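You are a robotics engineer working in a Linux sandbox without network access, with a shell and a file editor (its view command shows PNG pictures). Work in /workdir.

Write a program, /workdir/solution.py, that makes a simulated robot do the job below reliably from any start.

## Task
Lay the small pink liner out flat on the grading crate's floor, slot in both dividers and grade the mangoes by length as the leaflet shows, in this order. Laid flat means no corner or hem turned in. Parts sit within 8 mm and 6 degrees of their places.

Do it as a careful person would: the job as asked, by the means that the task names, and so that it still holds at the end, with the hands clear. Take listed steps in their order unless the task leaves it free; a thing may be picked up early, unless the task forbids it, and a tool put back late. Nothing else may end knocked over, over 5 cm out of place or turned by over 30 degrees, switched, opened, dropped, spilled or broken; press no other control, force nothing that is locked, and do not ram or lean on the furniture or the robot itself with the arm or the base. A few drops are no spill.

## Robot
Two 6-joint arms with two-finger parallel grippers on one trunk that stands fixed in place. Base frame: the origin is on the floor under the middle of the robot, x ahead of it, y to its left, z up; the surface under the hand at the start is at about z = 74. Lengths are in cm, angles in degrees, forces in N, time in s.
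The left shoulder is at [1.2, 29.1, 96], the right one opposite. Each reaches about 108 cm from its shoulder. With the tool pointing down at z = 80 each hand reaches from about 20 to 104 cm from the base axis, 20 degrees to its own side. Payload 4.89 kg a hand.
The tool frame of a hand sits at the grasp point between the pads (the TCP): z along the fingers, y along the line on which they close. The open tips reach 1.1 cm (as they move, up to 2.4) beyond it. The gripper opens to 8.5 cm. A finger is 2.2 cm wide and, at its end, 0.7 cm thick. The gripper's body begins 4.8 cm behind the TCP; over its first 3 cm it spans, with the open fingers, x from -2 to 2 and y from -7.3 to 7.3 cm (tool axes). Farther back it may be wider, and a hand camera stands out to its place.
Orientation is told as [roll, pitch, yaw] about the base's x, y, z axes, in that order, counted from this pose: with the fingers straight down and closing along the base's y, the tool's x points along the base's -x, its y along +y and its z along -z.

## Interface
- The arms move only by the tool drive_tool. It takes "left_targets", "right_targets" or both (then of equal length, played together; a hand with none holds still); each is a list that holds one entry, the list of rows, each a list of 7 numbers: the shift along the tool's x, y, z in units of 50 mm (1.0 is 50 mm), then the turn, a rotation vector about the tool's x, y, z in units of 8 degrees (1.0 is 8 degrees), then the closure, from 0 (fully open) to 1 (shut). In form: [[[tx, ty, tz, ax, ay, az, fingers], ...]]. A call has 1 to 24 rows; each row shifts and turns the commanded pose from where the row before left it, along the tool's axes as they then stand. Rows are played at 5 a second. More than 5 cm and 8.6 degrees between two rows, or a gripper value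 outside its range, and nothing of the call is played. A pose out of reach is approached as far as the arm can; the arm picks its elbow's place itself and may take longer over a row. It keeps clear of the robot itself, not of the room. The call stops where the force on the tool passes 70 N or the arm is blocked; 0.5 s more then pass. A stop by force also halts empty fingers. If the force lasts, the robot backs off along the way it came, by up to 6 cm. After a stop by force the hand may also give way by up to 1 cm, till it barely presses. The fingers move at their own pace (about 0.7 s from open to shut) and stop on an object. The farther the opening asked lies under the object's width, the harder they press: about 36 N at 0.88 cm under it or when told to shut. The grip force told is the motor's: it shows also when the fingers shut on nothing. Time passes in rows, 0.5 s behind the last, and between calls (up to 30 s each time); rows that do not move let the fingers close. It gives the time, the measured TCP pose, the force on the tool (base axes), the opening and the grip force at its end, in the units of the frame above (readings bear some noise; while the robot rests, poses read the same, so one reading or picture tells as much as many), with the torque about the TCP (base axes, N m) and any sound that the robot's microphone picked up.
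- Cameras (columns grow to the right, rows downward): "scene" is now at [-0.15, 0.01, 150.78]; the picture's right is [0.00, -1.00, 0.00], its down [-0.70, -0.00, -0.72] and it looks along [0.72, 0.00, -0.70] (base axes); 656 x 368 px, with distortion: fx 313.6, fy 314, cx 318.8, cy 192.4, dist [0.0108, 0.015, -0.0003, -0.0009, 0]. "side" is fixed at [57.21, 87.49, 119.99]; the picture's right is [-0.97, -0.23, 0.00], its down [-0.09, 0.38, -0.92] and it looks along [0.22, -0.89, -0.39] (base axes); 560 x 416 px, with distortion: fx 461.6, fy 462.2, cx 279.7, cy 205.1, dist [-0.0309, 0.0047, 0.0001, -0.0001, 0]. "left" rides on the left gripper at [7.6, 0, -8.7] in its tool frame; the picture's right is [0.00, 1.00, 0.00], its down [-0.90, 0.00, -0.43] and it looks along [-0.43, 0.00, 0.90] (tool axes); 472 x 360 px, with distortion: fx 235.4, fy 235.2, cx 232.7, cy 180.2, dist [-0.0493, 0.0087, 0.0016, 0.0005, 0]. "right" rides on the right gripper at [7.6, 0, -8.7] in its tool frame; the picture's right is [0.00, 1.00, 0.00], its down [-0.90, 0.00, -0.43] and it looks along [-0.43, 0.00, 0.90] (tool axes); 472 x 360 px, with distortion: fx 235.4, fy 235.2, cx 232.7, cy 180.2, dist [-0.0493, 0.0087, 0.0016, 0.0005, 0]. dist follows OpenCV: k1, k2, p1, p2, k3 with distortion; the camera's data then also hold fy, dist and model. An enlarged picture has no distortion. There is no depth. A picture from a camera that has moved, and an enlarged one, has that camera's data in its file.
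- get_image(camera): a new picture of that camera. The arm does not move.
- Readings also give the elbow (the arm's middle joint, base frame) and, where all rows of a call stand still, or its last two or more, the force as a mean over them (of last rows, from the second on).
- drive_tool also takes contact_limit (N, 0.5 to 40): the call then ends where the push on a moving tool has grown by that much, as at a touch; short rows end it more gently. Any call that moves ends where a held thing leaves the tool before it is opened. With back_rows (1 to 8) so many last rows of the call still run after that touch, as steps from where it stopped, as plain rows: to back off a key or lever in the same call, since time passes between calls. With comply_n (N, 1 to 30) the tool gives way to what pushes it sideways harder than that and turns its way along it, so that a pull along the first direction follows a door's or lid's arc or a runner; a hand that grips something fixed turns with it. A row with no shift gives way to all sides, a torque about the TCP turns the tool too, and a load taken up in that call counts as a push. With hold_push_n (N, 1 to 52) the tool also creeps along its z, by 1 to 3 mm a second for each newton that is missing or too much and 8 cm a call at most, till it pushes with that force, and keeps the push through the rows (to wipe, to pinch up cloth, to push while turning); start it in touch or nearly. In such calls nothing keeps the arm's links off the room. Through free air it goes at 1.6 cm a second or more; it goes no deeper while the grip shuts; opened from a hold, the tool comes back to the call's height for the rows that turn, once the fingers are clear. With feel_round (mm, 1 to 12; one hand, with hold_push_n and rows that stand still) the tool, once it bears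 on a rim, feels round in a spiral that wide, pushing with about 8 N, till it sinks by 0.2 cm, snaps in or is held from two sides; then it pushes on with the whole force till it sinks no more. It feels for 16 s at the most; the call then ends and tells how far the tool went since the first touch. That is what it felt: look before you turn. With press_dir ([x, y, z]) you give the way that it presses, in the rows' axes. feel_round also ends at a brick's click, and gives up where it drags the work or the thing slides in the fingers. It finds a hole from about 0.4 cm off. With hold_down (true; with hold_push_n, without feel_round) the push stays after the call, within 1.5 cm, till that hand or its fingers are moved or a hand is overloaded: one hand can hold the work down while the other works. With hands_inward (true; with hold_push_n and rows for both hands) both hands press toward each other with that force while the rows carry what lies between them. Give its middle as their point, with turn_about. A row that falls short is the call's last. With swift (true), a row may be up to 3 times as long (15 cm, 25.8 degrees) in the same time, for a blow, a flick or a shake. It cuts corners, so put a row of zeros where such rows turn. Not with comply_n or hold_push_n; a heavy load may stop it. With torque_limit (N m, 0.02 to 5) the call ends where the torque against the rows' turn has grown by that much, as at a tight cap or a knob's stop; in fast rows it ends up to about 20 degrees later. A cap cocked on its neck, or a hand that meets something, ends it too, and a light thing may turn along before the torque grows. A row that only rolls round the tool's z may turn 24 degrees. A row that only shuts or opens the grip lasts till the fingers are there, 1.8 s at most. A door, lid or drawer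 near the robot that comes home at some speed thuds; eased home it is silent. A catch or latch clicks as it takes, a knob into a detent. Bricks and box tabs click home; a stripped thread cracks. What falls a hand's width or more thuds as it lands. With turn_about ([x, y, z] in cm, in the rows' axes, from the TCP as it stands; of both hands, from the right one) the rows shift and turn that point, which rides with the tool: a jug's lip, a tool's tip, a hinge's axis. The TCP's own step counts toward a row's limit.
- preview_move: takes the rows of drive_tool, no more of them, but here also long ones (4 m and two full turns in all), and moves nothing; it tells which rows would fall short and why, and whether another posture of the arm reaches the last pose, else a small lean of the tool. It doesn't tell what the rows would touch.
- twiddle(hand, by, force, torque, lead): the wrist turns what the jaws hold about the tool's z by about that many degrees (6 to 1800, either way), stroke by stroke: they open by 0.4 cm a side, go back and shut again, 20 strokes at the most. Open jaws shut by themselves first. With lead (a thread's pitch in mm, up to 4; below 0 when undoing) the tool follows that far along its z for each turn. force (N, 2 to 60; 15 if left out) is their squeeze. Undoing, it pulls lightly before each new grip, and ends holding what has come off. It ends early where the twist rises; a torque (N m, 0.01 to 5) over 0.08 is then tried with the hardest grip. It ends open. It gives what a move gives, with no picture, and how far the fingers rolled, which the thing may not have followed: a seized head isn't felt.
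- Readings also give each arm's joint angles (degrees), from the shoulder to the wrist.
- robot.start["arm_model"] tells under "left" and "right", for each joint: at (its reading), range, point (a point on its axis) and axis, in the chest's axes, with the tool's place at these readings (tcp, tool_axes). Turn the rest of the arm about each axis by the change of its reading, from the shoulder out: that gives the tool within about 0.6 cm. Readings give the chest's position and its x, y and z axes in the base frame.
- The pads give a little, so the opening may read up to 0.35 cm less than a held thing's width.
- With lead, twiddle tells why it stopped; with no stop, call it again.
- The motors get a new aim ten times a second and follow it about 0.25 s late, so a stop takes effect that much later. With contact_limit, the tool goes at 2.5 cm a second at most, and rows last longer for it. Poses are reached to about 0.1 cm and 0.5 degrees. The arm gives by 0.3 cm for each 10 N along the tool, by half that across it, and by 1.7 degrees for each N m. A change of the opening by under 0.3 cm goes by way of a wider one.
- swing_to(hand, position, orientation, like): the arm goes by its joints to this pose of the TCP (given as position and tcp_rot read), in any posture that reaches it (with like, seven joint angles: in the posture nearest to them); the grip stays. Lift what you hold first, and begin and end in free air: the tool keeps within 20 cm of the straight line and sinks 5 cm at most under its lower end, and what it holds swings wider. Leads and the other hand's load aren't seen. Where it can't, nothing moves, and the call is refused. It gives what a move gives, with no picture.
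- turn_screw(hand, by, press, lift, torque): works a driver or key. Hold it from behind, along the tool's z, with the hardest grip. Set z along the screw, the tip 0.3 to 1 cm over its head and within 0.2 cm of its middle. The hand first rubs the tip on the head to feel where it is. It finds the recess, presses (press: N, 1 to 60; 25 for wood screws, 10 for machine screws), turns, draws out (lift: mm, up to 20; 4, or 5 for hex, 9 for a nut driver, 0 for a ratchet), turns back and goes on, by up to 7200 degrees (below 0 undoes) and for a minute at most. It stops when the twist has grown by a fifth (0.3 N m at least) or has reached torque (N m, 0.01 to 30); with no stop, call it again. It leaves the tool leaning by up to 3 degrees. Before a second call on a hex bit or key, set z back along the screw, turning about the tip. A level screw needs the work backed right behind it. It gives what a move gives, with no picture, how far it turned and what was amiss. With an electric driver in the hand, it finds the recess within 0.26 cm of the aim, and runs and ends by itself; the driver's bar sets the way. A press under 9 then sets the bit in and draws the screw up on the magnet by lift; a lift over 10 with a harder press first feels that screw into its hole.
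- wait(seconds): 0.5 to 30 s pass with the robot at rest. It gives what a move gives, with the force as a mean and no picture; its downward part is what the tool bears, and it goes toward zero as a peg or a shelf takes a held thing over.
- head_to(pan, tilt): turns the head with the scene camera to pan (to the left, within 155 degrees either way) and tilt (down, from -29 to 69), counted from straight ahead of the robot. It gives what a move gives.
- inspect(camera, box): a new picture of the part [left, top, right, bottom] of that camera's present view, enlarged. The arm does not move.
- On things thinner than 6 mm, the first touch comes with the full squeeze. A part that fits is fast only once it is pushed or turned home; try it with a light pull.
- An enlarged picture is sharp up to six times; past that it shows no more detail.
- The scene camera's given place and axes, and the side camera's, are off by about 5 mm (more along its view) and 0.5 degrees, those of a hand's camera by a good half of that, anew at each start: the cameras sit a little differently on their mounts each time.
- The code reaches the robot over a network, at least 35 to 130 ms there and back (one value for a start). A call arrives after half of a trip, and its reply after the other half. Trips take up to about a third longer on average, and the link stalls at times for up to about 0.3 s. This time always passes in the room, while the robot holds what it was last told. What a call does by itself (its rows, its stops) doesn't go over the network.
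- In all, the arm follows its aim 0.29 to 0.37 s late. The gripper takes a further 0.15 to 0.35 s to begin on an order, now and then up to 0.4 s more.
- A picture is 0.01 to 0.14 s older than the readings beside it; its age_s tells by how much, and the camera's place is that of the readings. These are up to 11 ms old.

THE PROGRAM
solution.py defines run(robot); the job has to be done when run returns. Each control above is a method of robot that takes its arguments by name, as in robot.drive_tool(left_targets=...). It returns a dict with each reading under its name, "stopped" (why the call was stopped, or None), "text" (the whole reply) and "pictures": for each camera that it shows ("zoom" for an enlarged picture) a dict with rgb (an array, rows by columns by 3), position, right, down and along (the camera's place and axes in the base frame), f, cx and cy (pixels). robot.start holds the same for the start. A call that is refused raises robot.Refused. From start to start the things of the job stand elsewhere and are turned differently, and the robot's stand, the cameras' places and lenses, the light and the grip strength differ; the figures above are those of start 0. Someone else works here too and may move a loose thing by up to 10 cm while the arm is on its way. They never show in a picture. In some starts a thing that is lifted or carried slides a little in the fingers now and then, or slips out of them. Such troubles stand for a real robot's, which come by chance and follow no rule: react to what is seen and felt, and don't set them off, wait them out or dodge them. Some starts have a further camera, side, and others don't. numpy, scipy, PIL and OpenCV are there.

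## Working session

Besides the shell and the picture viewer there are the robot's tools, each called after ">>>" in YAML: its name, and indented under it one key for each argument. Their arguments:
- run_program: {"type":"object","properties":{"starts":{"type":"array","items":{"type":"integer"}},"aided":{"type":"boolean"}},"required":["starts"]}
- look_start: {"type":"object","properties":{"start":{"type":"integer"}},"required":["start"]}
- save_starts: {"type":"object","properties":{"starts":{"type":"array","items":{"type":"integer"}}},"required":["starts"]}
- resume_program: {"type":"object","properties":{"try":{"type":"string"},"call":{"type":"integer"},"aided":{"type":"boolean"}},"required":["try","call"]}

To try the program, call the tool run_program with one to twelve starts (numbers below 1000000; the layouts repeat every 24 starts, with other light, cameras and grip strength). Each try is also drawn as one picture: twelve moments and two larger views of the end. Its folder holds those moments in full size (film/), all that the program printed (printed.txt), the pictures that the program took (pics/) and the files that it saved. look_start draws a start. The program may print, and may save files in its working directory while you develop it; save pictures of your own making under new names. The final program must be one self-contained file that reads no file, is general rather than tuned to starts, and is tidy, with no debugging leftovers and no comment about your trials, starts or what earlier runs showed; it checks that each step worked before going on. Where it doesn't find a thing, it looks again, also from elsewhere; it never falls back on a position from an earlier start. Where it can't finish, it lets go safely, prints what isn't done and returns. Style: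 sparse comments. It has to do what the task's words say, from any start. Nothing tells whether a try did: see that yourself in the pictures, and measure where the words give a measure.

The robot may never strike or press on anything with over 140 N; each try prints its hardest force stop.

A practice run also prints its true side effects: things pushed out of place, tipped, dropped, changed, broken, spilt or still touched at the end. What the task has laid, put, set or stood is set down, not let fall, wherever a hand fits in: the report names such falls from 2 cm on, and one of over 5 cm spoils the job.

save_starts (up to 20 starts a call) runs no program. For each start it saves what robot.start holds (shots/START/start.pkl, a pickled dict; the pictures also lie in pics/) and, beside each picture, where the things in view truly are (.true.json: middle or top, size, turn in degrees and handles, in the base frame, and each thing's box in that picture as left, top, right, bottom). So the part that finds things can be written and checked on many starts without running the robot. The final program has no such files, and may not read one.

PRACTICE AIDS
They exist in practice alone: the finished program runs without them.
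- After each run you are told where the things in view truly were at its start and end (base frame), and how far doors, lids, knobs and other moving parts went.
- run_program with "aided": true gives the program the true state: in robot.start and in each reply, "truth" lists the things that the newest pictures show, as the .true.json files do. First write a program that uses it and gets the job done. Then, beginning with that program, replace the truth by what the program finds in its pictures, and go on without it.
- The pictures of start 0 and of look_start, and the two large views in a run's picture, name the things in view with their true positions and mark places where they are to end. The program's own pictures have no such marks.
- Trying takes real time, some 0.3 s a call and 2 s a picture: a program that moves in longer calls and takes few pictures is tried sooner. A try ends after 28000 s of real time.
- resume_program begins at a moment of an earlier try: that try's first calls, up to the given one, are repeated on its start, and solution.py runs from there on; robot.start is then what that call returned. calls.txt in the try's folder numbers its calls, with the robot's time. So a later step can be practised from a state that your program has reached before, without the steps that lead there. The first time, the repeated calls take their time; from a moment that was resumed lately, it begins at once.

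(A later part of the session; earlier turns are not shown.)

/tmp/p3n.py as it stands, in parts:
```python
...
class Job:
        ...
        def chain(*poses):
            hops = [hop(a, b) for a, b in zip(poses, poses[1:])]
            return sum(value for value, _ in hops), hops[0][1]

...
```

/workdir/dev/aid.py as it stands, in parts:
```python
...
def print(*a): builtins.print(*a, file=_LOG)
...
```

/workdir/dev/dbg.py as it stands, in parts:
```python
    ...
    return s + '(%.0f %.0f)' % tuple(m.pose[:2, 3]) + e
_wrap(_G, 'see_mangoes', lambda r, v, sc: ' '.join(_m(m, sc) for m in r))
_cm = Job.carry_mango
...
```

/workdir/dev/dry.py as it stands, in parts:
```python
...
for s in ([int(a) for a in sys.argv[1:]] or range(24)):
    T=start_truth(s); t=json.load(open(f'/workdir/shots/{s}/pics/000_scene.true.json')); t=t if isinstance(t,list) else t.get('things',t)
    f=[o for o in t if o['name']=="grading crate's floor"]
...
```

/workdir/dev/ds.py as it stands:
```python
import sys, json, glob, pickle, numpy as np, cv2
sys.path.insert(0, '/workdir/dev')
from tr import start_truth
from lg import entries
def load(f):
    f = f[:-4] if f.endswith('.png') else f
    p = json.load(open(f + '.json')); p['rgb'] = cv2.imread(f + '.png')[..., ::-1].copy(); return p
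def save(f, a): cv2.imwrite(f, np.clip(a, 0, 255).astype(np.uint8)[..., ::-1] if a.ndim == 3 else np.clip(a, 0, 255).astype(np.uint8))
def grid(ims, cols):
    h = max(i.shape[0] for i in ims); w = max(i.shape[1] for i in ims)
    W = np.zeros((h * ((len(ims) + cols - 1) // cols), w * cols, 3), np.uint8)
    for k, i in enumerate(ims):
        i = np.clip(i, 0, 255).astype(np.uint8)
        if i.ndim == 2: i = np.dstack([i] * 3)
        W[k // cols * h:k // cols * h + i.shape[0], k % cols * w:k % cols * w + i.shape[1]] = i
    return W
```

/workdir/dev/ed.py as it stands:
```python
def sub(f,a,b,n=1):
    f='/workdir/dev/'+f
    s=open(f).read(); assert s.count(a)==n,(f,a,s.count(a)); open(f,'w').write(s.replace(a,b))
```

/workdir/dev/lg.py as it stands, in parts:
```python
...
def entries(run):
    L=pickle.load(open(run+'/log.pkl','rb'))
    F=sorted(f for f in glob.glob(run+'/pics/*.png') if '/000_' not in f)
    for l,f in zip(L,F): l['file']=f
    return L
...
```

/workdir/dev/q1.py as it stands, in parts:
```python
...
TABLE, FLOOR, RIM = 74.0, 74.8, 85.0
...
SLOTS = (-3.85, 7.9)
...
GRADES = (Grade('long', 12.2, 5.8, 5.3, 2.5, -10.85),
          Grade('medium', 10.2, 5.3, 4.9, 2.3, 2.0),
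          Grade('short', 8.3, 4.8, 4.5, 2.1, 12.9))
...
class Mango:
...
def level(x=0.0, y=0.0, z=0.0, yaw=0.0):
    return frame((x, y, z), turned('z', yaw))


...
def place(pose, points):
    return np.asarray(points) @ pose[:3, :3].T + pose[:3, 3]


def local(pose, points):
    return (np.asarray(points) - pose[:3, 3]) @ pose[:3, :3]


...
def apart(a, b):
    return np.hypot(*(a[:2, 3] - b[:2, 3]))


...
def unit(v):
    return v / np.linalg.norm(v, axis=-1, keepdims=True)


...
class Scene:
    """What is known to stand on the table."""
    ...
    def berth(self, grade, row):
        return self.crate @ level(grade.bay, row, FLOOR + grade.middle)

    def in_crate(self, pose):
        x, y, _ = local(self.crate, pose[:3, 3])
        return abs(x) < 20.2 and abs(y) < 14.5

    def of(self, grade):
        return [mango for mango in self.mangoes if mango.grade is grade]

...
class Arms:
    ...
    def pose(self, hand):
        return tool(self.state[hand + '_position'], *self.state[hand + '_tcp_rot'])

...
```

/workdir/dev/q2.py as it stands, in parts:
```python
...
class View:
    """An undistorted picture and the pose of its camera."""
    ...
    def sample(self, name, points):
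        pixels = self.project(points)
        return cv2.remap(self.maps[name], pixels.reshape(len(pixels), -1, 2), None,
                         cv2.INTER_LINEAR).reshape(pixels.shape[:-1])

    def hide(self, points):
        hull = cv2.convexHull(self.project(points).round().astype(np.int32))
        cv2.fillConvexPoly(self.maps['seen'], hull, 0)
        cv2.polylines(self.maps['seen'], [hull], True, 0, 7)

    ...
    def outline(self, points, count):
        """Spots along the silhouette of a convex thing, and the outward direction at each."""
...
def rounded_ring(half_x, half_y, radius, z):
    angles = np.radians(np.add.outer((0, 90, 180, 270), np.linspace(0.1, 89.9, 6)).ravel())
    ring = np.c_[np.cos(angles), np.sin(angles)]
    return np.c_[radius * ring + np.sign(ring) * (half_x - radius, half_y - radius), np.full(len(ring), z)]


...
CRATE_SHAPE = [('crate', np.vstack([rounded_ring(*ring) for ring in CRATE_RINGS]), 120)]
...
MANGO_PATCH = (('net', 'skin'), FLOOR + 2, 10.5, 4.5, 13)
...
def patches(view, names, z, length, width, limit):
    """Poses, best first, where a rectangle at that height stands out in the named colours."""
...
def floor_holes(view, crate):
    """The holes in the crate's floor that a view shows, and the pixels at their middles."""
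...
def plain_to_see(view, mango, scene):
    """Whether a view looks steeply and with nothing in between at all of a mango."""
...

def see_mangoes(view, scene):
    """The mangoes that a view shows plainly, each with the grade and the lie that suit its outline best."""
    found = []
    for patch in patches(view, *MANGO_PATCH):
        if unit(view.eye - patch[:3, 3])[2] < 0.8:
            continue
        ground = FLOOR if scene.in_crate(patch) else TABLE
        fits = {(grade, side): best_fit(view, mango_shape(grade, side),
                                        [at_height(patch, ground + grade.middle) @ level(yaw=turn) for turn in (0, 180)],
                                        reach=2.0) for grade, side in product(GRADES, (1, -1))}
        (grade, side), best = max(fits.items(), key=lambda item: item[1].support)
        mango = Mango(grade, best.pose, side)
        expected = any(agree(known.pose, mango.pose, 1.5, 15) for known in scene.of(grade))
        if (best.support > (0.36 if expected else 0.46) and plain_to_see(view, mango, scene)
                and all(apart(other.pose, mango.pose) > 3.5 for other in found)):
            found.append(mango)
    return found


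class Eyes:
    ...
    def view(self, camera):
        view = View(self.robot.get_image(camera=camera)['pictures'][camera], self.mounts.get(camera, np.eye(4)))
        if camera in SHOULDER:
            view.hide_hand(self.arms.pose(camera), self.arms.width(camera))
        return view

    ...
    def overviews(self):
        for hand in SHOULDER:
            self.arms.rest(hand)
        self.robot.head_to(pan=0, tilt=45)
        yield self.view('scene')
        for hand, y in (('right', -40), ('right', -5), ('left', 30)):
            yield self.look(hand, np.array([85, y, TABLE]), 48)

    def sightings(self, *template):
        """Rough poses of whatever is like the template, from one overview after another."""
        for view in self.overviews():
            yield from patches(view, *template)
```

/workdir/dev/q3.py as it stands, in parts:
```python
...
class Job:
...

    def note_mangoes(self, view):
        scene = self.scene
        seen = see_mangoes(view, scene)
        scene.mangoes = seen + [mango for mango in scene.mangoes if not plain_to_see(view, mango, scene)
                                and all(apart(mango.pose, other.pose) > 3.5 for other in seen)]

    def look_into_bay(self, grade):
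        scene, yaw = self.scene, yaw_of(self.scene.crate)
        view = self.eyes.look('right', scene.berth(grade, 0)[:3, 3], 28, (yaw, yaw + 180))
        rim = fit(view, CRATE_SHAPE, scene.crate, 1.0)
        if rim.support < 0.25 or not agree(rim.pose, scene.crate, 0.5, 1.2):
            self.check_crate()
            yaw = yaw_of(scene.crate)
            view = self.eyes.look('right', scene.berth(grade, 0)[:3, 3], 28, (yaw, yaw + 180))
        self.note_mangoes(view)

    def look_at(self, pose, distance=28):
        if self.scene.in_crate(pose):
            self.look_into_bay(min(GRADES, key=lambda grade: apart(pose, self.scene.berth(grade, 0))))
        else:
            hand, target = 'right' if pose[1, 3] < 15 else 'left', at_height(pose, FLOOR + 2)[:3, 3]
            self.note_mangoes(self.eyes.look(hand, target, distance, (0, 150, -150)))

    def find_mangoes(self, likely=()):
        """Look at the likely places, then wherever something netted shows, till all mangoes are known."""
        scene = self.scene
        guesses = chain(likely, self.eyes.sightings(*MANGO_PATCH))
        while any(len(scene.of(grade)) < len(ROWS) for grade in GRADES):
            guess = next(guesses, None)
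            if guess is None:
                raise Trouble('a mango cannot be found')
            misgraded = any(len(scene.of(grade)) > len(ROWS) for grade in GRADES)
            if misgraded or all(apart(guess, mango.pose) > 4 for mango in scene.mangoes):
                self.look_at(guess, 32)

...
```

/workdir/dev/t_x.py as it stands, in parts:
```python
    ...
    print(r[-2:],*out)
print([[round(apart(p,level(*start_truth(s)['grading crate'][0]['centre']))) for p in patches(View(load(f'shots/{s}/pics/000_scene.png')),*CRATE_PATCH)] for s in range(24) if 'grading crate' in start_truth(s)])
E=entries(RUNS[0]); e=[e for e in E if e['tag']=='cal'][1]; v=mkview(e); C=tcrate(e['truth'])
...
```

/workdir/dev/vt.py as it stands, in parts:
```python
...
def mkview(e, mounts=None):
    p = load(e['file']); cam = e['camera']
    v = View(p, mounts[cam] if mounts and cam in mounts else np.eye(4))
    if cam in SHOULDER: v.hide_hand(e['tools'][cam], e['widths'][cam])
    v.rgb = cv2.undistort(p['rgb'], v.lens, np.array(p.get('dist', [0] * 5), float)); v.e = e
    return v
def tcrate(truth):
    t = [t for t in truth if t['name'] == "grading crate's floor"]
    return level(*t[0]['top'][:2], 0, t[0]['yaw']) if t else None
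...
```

```bash
cd /workdir; cat > dev/t_sc.py <<'E'
import sys; sys.path.insert(0,'dev')
from vt import *
np.set_printoptions(linewidth=200,suppress=True,precision=2)
for s in range(24):
    v=View(load(f'shots/{s}/pics/000_scene.png'))
    T=json.load(open(f'shots/{s}/pics/000_scene.true.json'))
    T=T['things'] if isinstance(T,dict) and 'things' in T else T
    M=[np.array(t['centre']) for t in T if 'mango' in t['name']]
    C=[level(*t['top'][:2],0,t['yaw']) for t in T if t['name']=="grading crate's floor"][0]
    lf=[t for t in T if 'leaf' in t['name']]
    v.hide(place(C,CRATE_SHAPE[0][1]))
    out=[]
    for p in patches(v,*MANGO_PATCH):
        d=min([np.hypot(*(m[:2]-p[:2,3])) for m in M] or [99])
        pts=place(p,rounded_ring(8,5,4,0))
        w=v.sample('table',pts)*(1-v.sample('crate',pts))*(1-v.sample('net',pts))*v.sample('seen',pts)
        out.append('%s%.2f'%('+' if d<4 else '-(%d %d)'%tuple(p[:2,3]),w.mean()))
    print(s,*out)
print(lf, [t['name'] for t in T])
E
python3 dev/t_sc.py
```

```text
0 +0.88 +1.00 +0.96 +0.61 +0.77 +1.00 +0.82 +0.86 -(114 -1)0.16
1 +1.00 +1.00 +0.75 +0.86 +0.98 +0.90 +0.92
2 +1.00 +0.94 +0.89 +0.80 +0.96 +0.97 +0.55 +0.74 -(119 -7)0.14 +0.68
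3 +0.98 +0.93 +1.00 +0.99 +0.99 +0.75 +0.92 +0.47 -(120 -8)0.32 +0.50
4 +0.90 +0.83 +0.73 +0.75 +0.86 +0.75 +0.61 -(120 15)0.12 +0.40 -(120 -10)0.05 -(119 -1)0.06 -(121 -5)0.18
5 +0.90 +0.98 +1.00 +0.77 +0.94 +0.78 +0.98 +0.74 +0.53
6 +0.99 +0.98 +0.90 +0.99 +0.73 +0.92 +0.73 +0.54 -(120 -4)0.14
7 +0.99 +0.85 +1.00 +0.98 +0.97 +0.79 +0.73 +0.45 -(118 -24)0.23 -(84 -49)0.60 -(121 -31)0.30 -(116 -8)0.35
8 +0.97 +0.97 +0.74 +0.93 +0.86 +0.92 +0.56 +0.96 +0.52
9 +0.99 +0.73 +0.99 +0.91 +0.85 +0.90 +0.61 +0.69 +0.49 -(120 -20)0.19 -(119 -12)0.11 -(119 3)0.07
10 +0.95 +0.73 +0.82 +0.96 +0.96 +0.79 +0.98 +0.55 +0.81 -(114 -8)0.12 -(132 7)0.33
11 +0.87 -(107 -57)0.94 +0.76 +0.98 +0.86 +0.93 +0.98 +0.55 -(109 -35)0.72 -(116 -19)0.19 -(85 -35)0.37 -(114 -59)0.80 -(116 -12)0.27
12 +0.90 +0.96 +0.94 +0.65 +0.99 +0.89 +0.44 +0.69 -(97 -48)0.72 +0.58 -(114 -20)0.29
13 +0.97 +0.89 +0.97 +0.95 +0.88 +0.95 +0.72 +0.49 +0.59 -(88 -59)0.46
14 +0.89 +0.71 +0.99 +0.92 +0.93 +0.92 +0.80 +0.53 +0.71
15 +0.87 +0.98 +0.97 +0.73 +0.93 +0.76 +0.76 +0.55 -(116 -7)0.35
16 +0.98 +0.89 +0.99 +0.96 +0.84 +0.82 +0.78 +0.97 +0.91
17 +0.89 +0.98 +0.87 +0.99 +0.61 +0.78 +0.72
18 +0.98 +0.79 +1.00 +0.95 +0.60 +0.67 +0.96 +0.99 +0.71
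19 +1.00 +0.85 +0.90 +0.99 +0.82 +0.99 +0.74 +0.67
20 +0.98 +0.91 +1.00 +0.97 +0.83 +0.71 +0.90 +0.59 +0.42
21 +0.82 +0.74 +0.78 +0.65 +0.70 -(120 1)0.28 +0.64 +0.52
22 +0.88 +0.89 +0.94 +0.96 +0.74 -(119 -12)0.31 +0.84 +0.68 -(111 -12)0.45
23 +0.95 +0.99 +0.98 +0.98 +0.81 +0.93 +0.74 +0.52
[] ['small pink liner', "grading crate's floor", 'crate divider', 'crate divider', 'long netted mango', 'long netted mango', 'long netted mango', 'medium netted mango', 'medium netted mango', 'medium netted mango', 'short netted mango', 'short netted mango', 'short netted mango', 'grading crate', 'divider holder']
```

```bash
cd /workdir; python3 - <<'E'
import cv2,numpy as np
a=cv2.imread('start0/pics/000_side.png'); print(a.shape)
m=(a[...,0]>200)&(a[...,2]>200)&(a[...,1]<60); ys,xs=np.nonzero(m); print(xs.min(),xs.max(),ys.min(),ys.max())
c=a[ys.min()-15:ys.max()+15,xs.min()-15:xs.max()+15]
b=cv2.imread('runs/030_start0/film.png')[840:980,1090:1230]
c=cv2.resize(c,None,fx=5,fy=5,interpolation=cv2.INTER_NEAREST); b=cv2.resize(b,None,fx=4,fy=4,interpolation=cv2.INTER_NEAREST)
h=max(c.shape[0],b.shape[0])
cv2.imwrite('dev/m.png',np.hstack([cv2.copyMakeBorder(x,0,h-x.shape[0],0,0,0) for x in (c,b)]))
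E
ls runs/030_start0 runs/030_start0/film
```

```text
(416, 560, 3)
52 373 144 415
runs/030_start0:
calls.txt
film
film.png
log.pkl
log.txt
pics
printed.txt
solution.py

runs/030_start0/film:
00_0s.png
01_38s.png
02_88s.png
03_134s.png
04_184s.png
05_256s.png
06_396s.png
07_544s.png
08_677s.png
09_803s.png
10_943s.png
11_961s.png
```

View /workdir/dev/m.png

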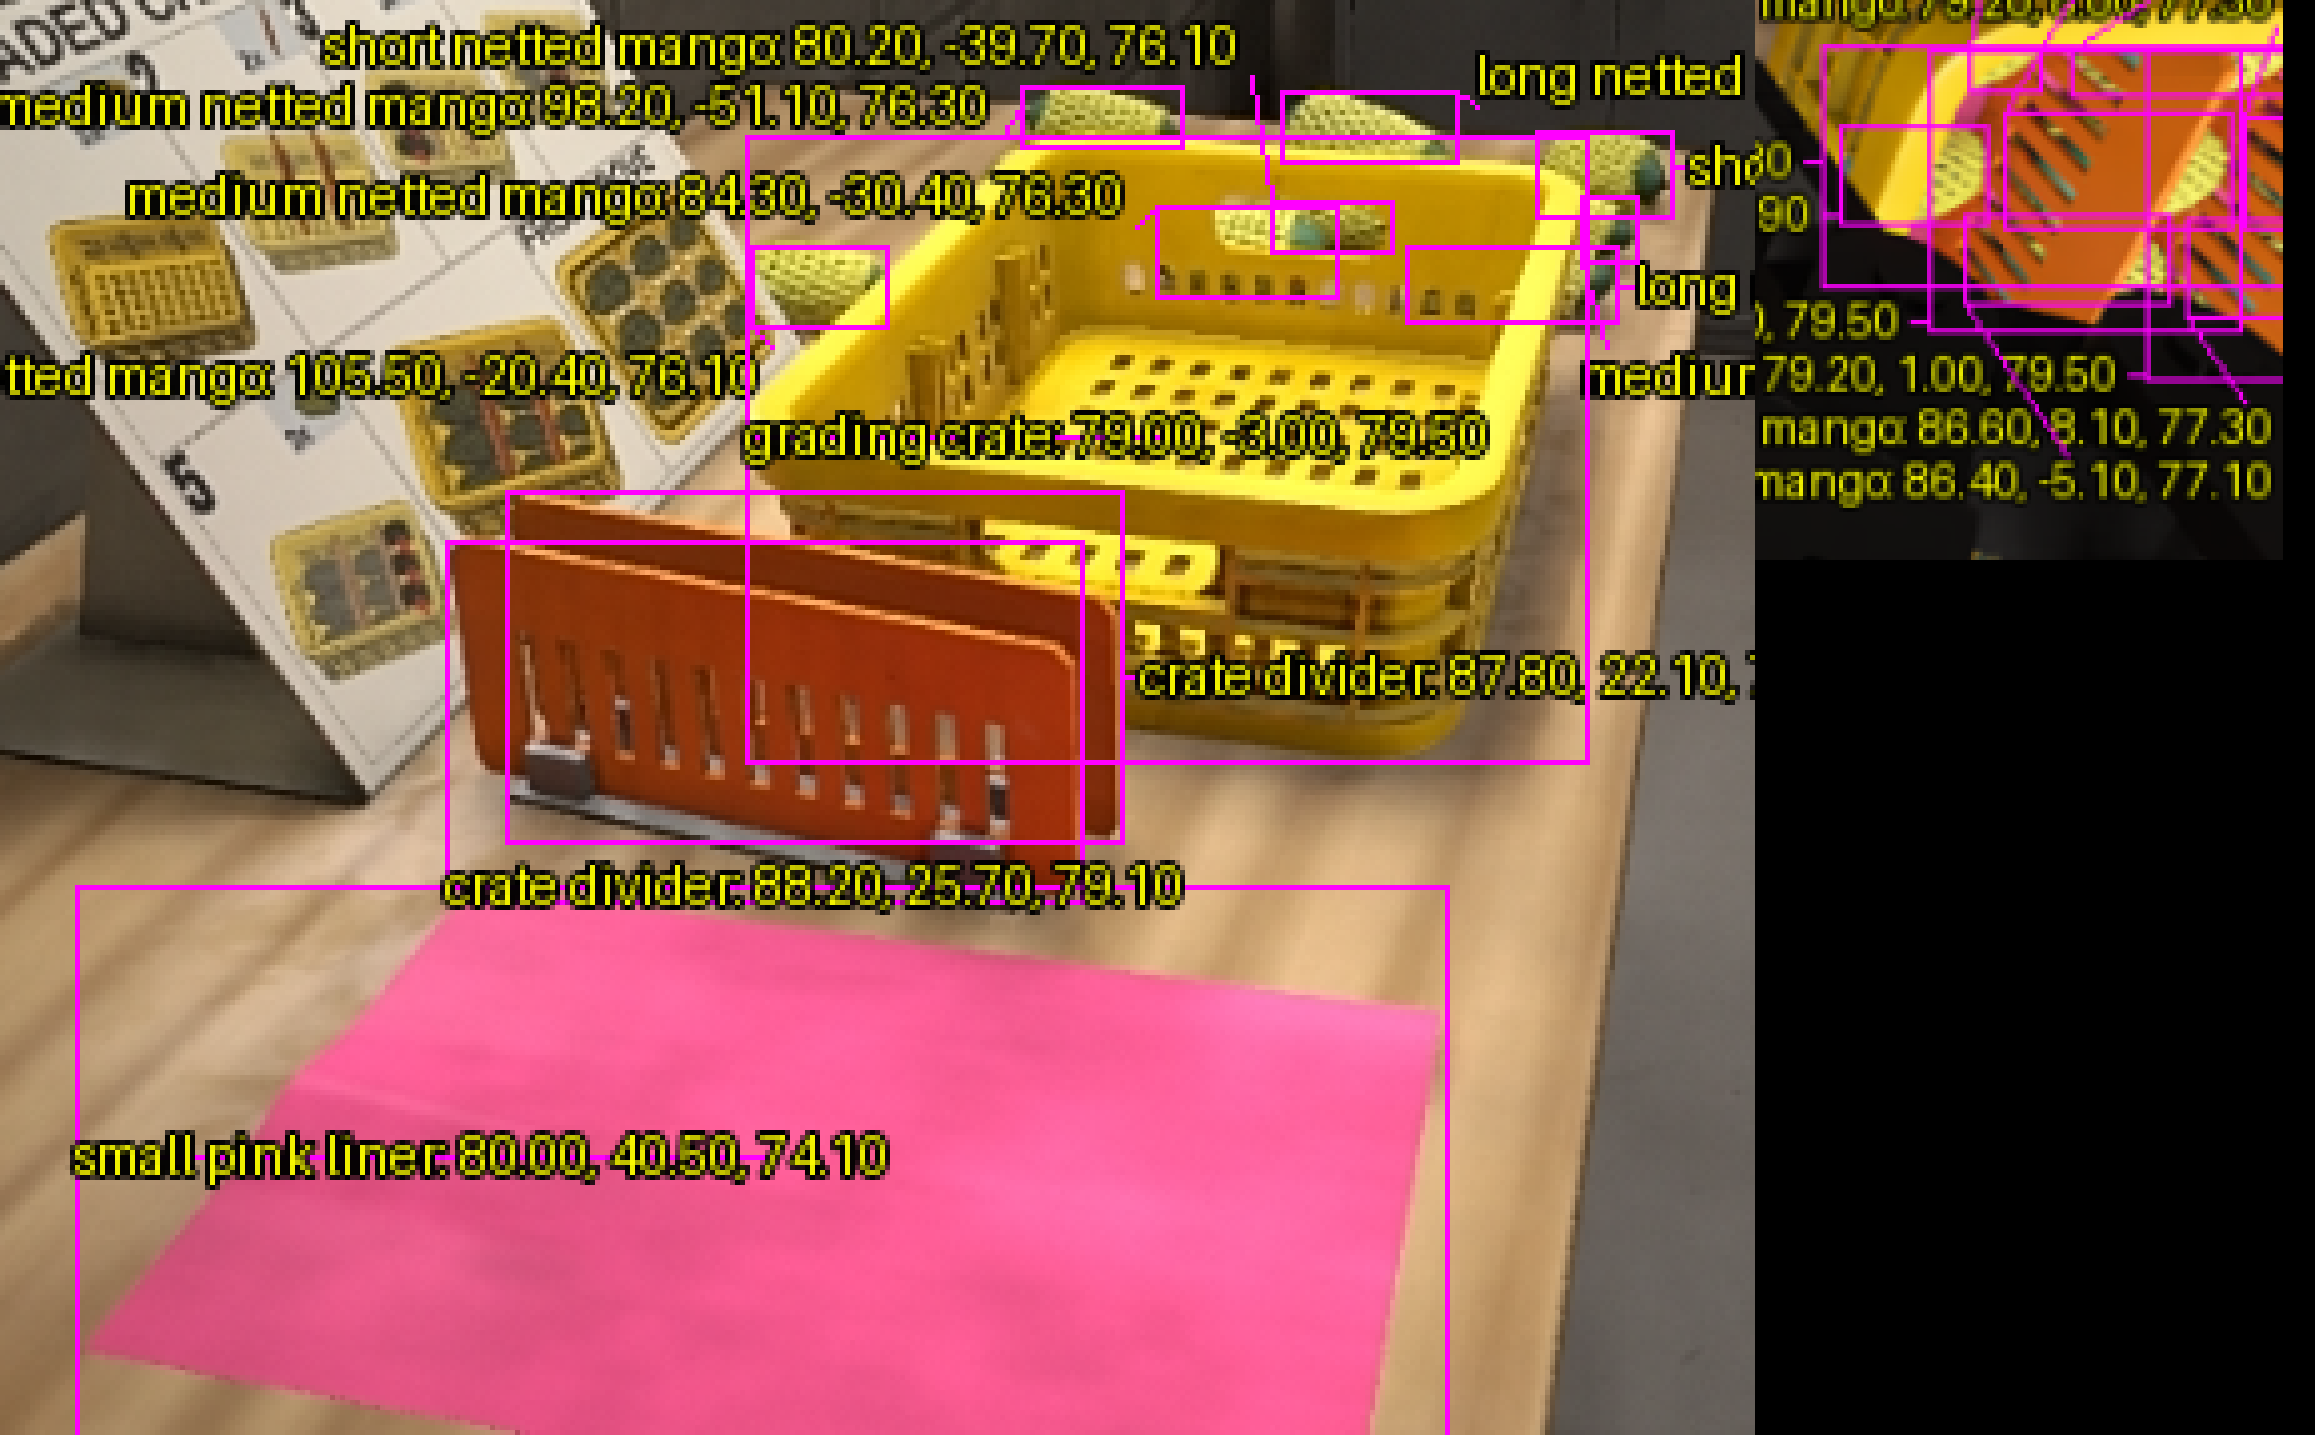

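```bash
cd /workdir/dev; python3 - <<'E'
from ed import sub
sub('q1.py', """    def of(self, grade):
""", """    def bay_of(self, pose):
        \"\"\"The grade whose bay the pose lies in, or None.\"\"\"
        return GRADES[np.searchsorted(SLOTS, local(self.crate, pose[:3, 3])[0])] if self.in_crate(pose) else None

    def of(self, grade):
""")
sub('q2.py', """def see_mangoes(view, scene):
    \"\"\"The mangoes that a view shows plainly, each with the grade and the lie that suit its outline best.\"\"\"
    found = []
    for patch in patches(view, *MANGO_PATCH):
        if unit(view.eye - patch[:3, 3])[2] < 0.8:
            continue
        ground = FLOOR if scene.in_crate(patch) else TABLE
""", """def mango_patches(view, scene):
    \"\"\"Rough poses of what looks netted on the bare table.\"\"\"
    view.hide(place(scene.crate, CRATE_SHAPE[0][1]))
    for patch in patches(view, *MANGO_PATCH):
        ring = place(patch, rounded_ring(8, 5, 4, 0))
        if np.mean(view.sample('table', ring) * (1 - view.sample('crate', ring))) > 0.38:
            yield patch


def see_mangoes(view, scene, bay):
    \"\"\"The mangoes that a view shows plainly in a bay or on the table, each with the grade that suits its outline.\"\"\"
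    found = []
    for patch in patches(view, *MANGO_PATCH):
        if unit(view.eye - patch[:3, 3])[2] < 0.8 or scene.bay_of(patch) is not bay:
            continue
        ground = FLOOR if bay else TABLE
""")
sub('q3.py', """    def note_mangoes(self, view):
        scene = self.scene
        seen = see_mangoes(view, scene)
        scene.mangoes = seen + [mango for mango in scene.mangoes if not plain_to_see(view, mango, scene)
                                and all(apart(mango.pose, other.pose) > 3.5 for other in seen)]
""", """    def note_mangoes(self, view, bay=None):
        scene = self.scene
        seen = see_mangoes(view, scene, bay)
        unseen = [mango for mango in scene.mangoes
                  if scene.bay_of(mango.pose) is not bay or not plain_to_see(view, mango, scene)]
        scene.mangoes = seen + [mango for mango in unseen if all(apart(mango.pose, other.pose) > 3.5 for other in seen)]
""")
sub('q3.py', """        self.note_mangoes(view)
""", """        self.note_mangoes(view, grade)
""")
sub('q3.py', """            self.look_into_bay(min(GRADES, key=lambda grade: apart(pose, self.scene.berth(grade, 0))))
""", """            self.look_into_bay(self.scene.bay_of(pose))
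""")
sub('q3.py', """        guesses = chain(likely, self.eyes.sightings(*MANGO_PATCH))
""", """        sightings = (patch for view in self.eyes.overviews() for patch in mango_patches(view, scene))
        guesses = chain(likely, sightings, (scene.berth(grade, 0) for grade in GRADES))
""")
sub('q3.py', """            if misgraded or all(apart(guess, mango.pose) > 4 for mango in scene.mangoes):
""", """            if misgraded or scene.in_crate(guess) or all(apart(guess, mango.pose) > 4 for mango in scene.mangoes):
""")
sub('dbg.py', "lambda r, v, sc: ' '.join", "lambda r, v, sc, b: ' '.join")
E
cd ..; dev/build.sh; cat > dev/t_q.py <<'E'
import sys; sys.path.insert(0,'dev')
from vt import *
E=entries('runs/030_start0'); C=tcrate(E[2]['truth']); sc=Scene(C,list(SLOTS))
print([len(floor_holes(mkview(e),level(78.63,-2.87,0,89.9))[0]) for e in E[2:7]])
for i in (23,): print([p[:2,3].round() for p in mango_patches(mkview(E[i]),sc)])
for i,b in ((27,None),(70,GRADES[0]),(75,GRADES[1])): print([(m.grade.name,m.pose[:2,3].round()) for m in see_mangoes(mkview(E[i],E[i]['mounts']),sc,b)])
print(plain_to_see(mkview(E[27],E[27]['mounts']),Mango(GRADES[0],level(96.4,-39.7,76.5,174)),sc))
E
python3 dev/t_q.py
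```

```text
1337 solution.py
[81, 67, 74, 67, 81]
[array([ 98., -50.]), array([ 68., -38.]), array([ 68., -30.]), array([ 80., -50.]), array([ 83., -30.]), array([ 95., -38.]), array([ 64., -50.]), array([ 80., -38.])]
[('medium', array([ 84., -30.])), ('short', array([105., -20.]))]
[('long', array([72.,  8.])), ('long', array([79.,  8.])), ('long', array([87.,  8.]))]
[('medium', array([86., -5.])), ('medium', array([72., -5.])), ('medium', array([79., -5.]))]
False
```

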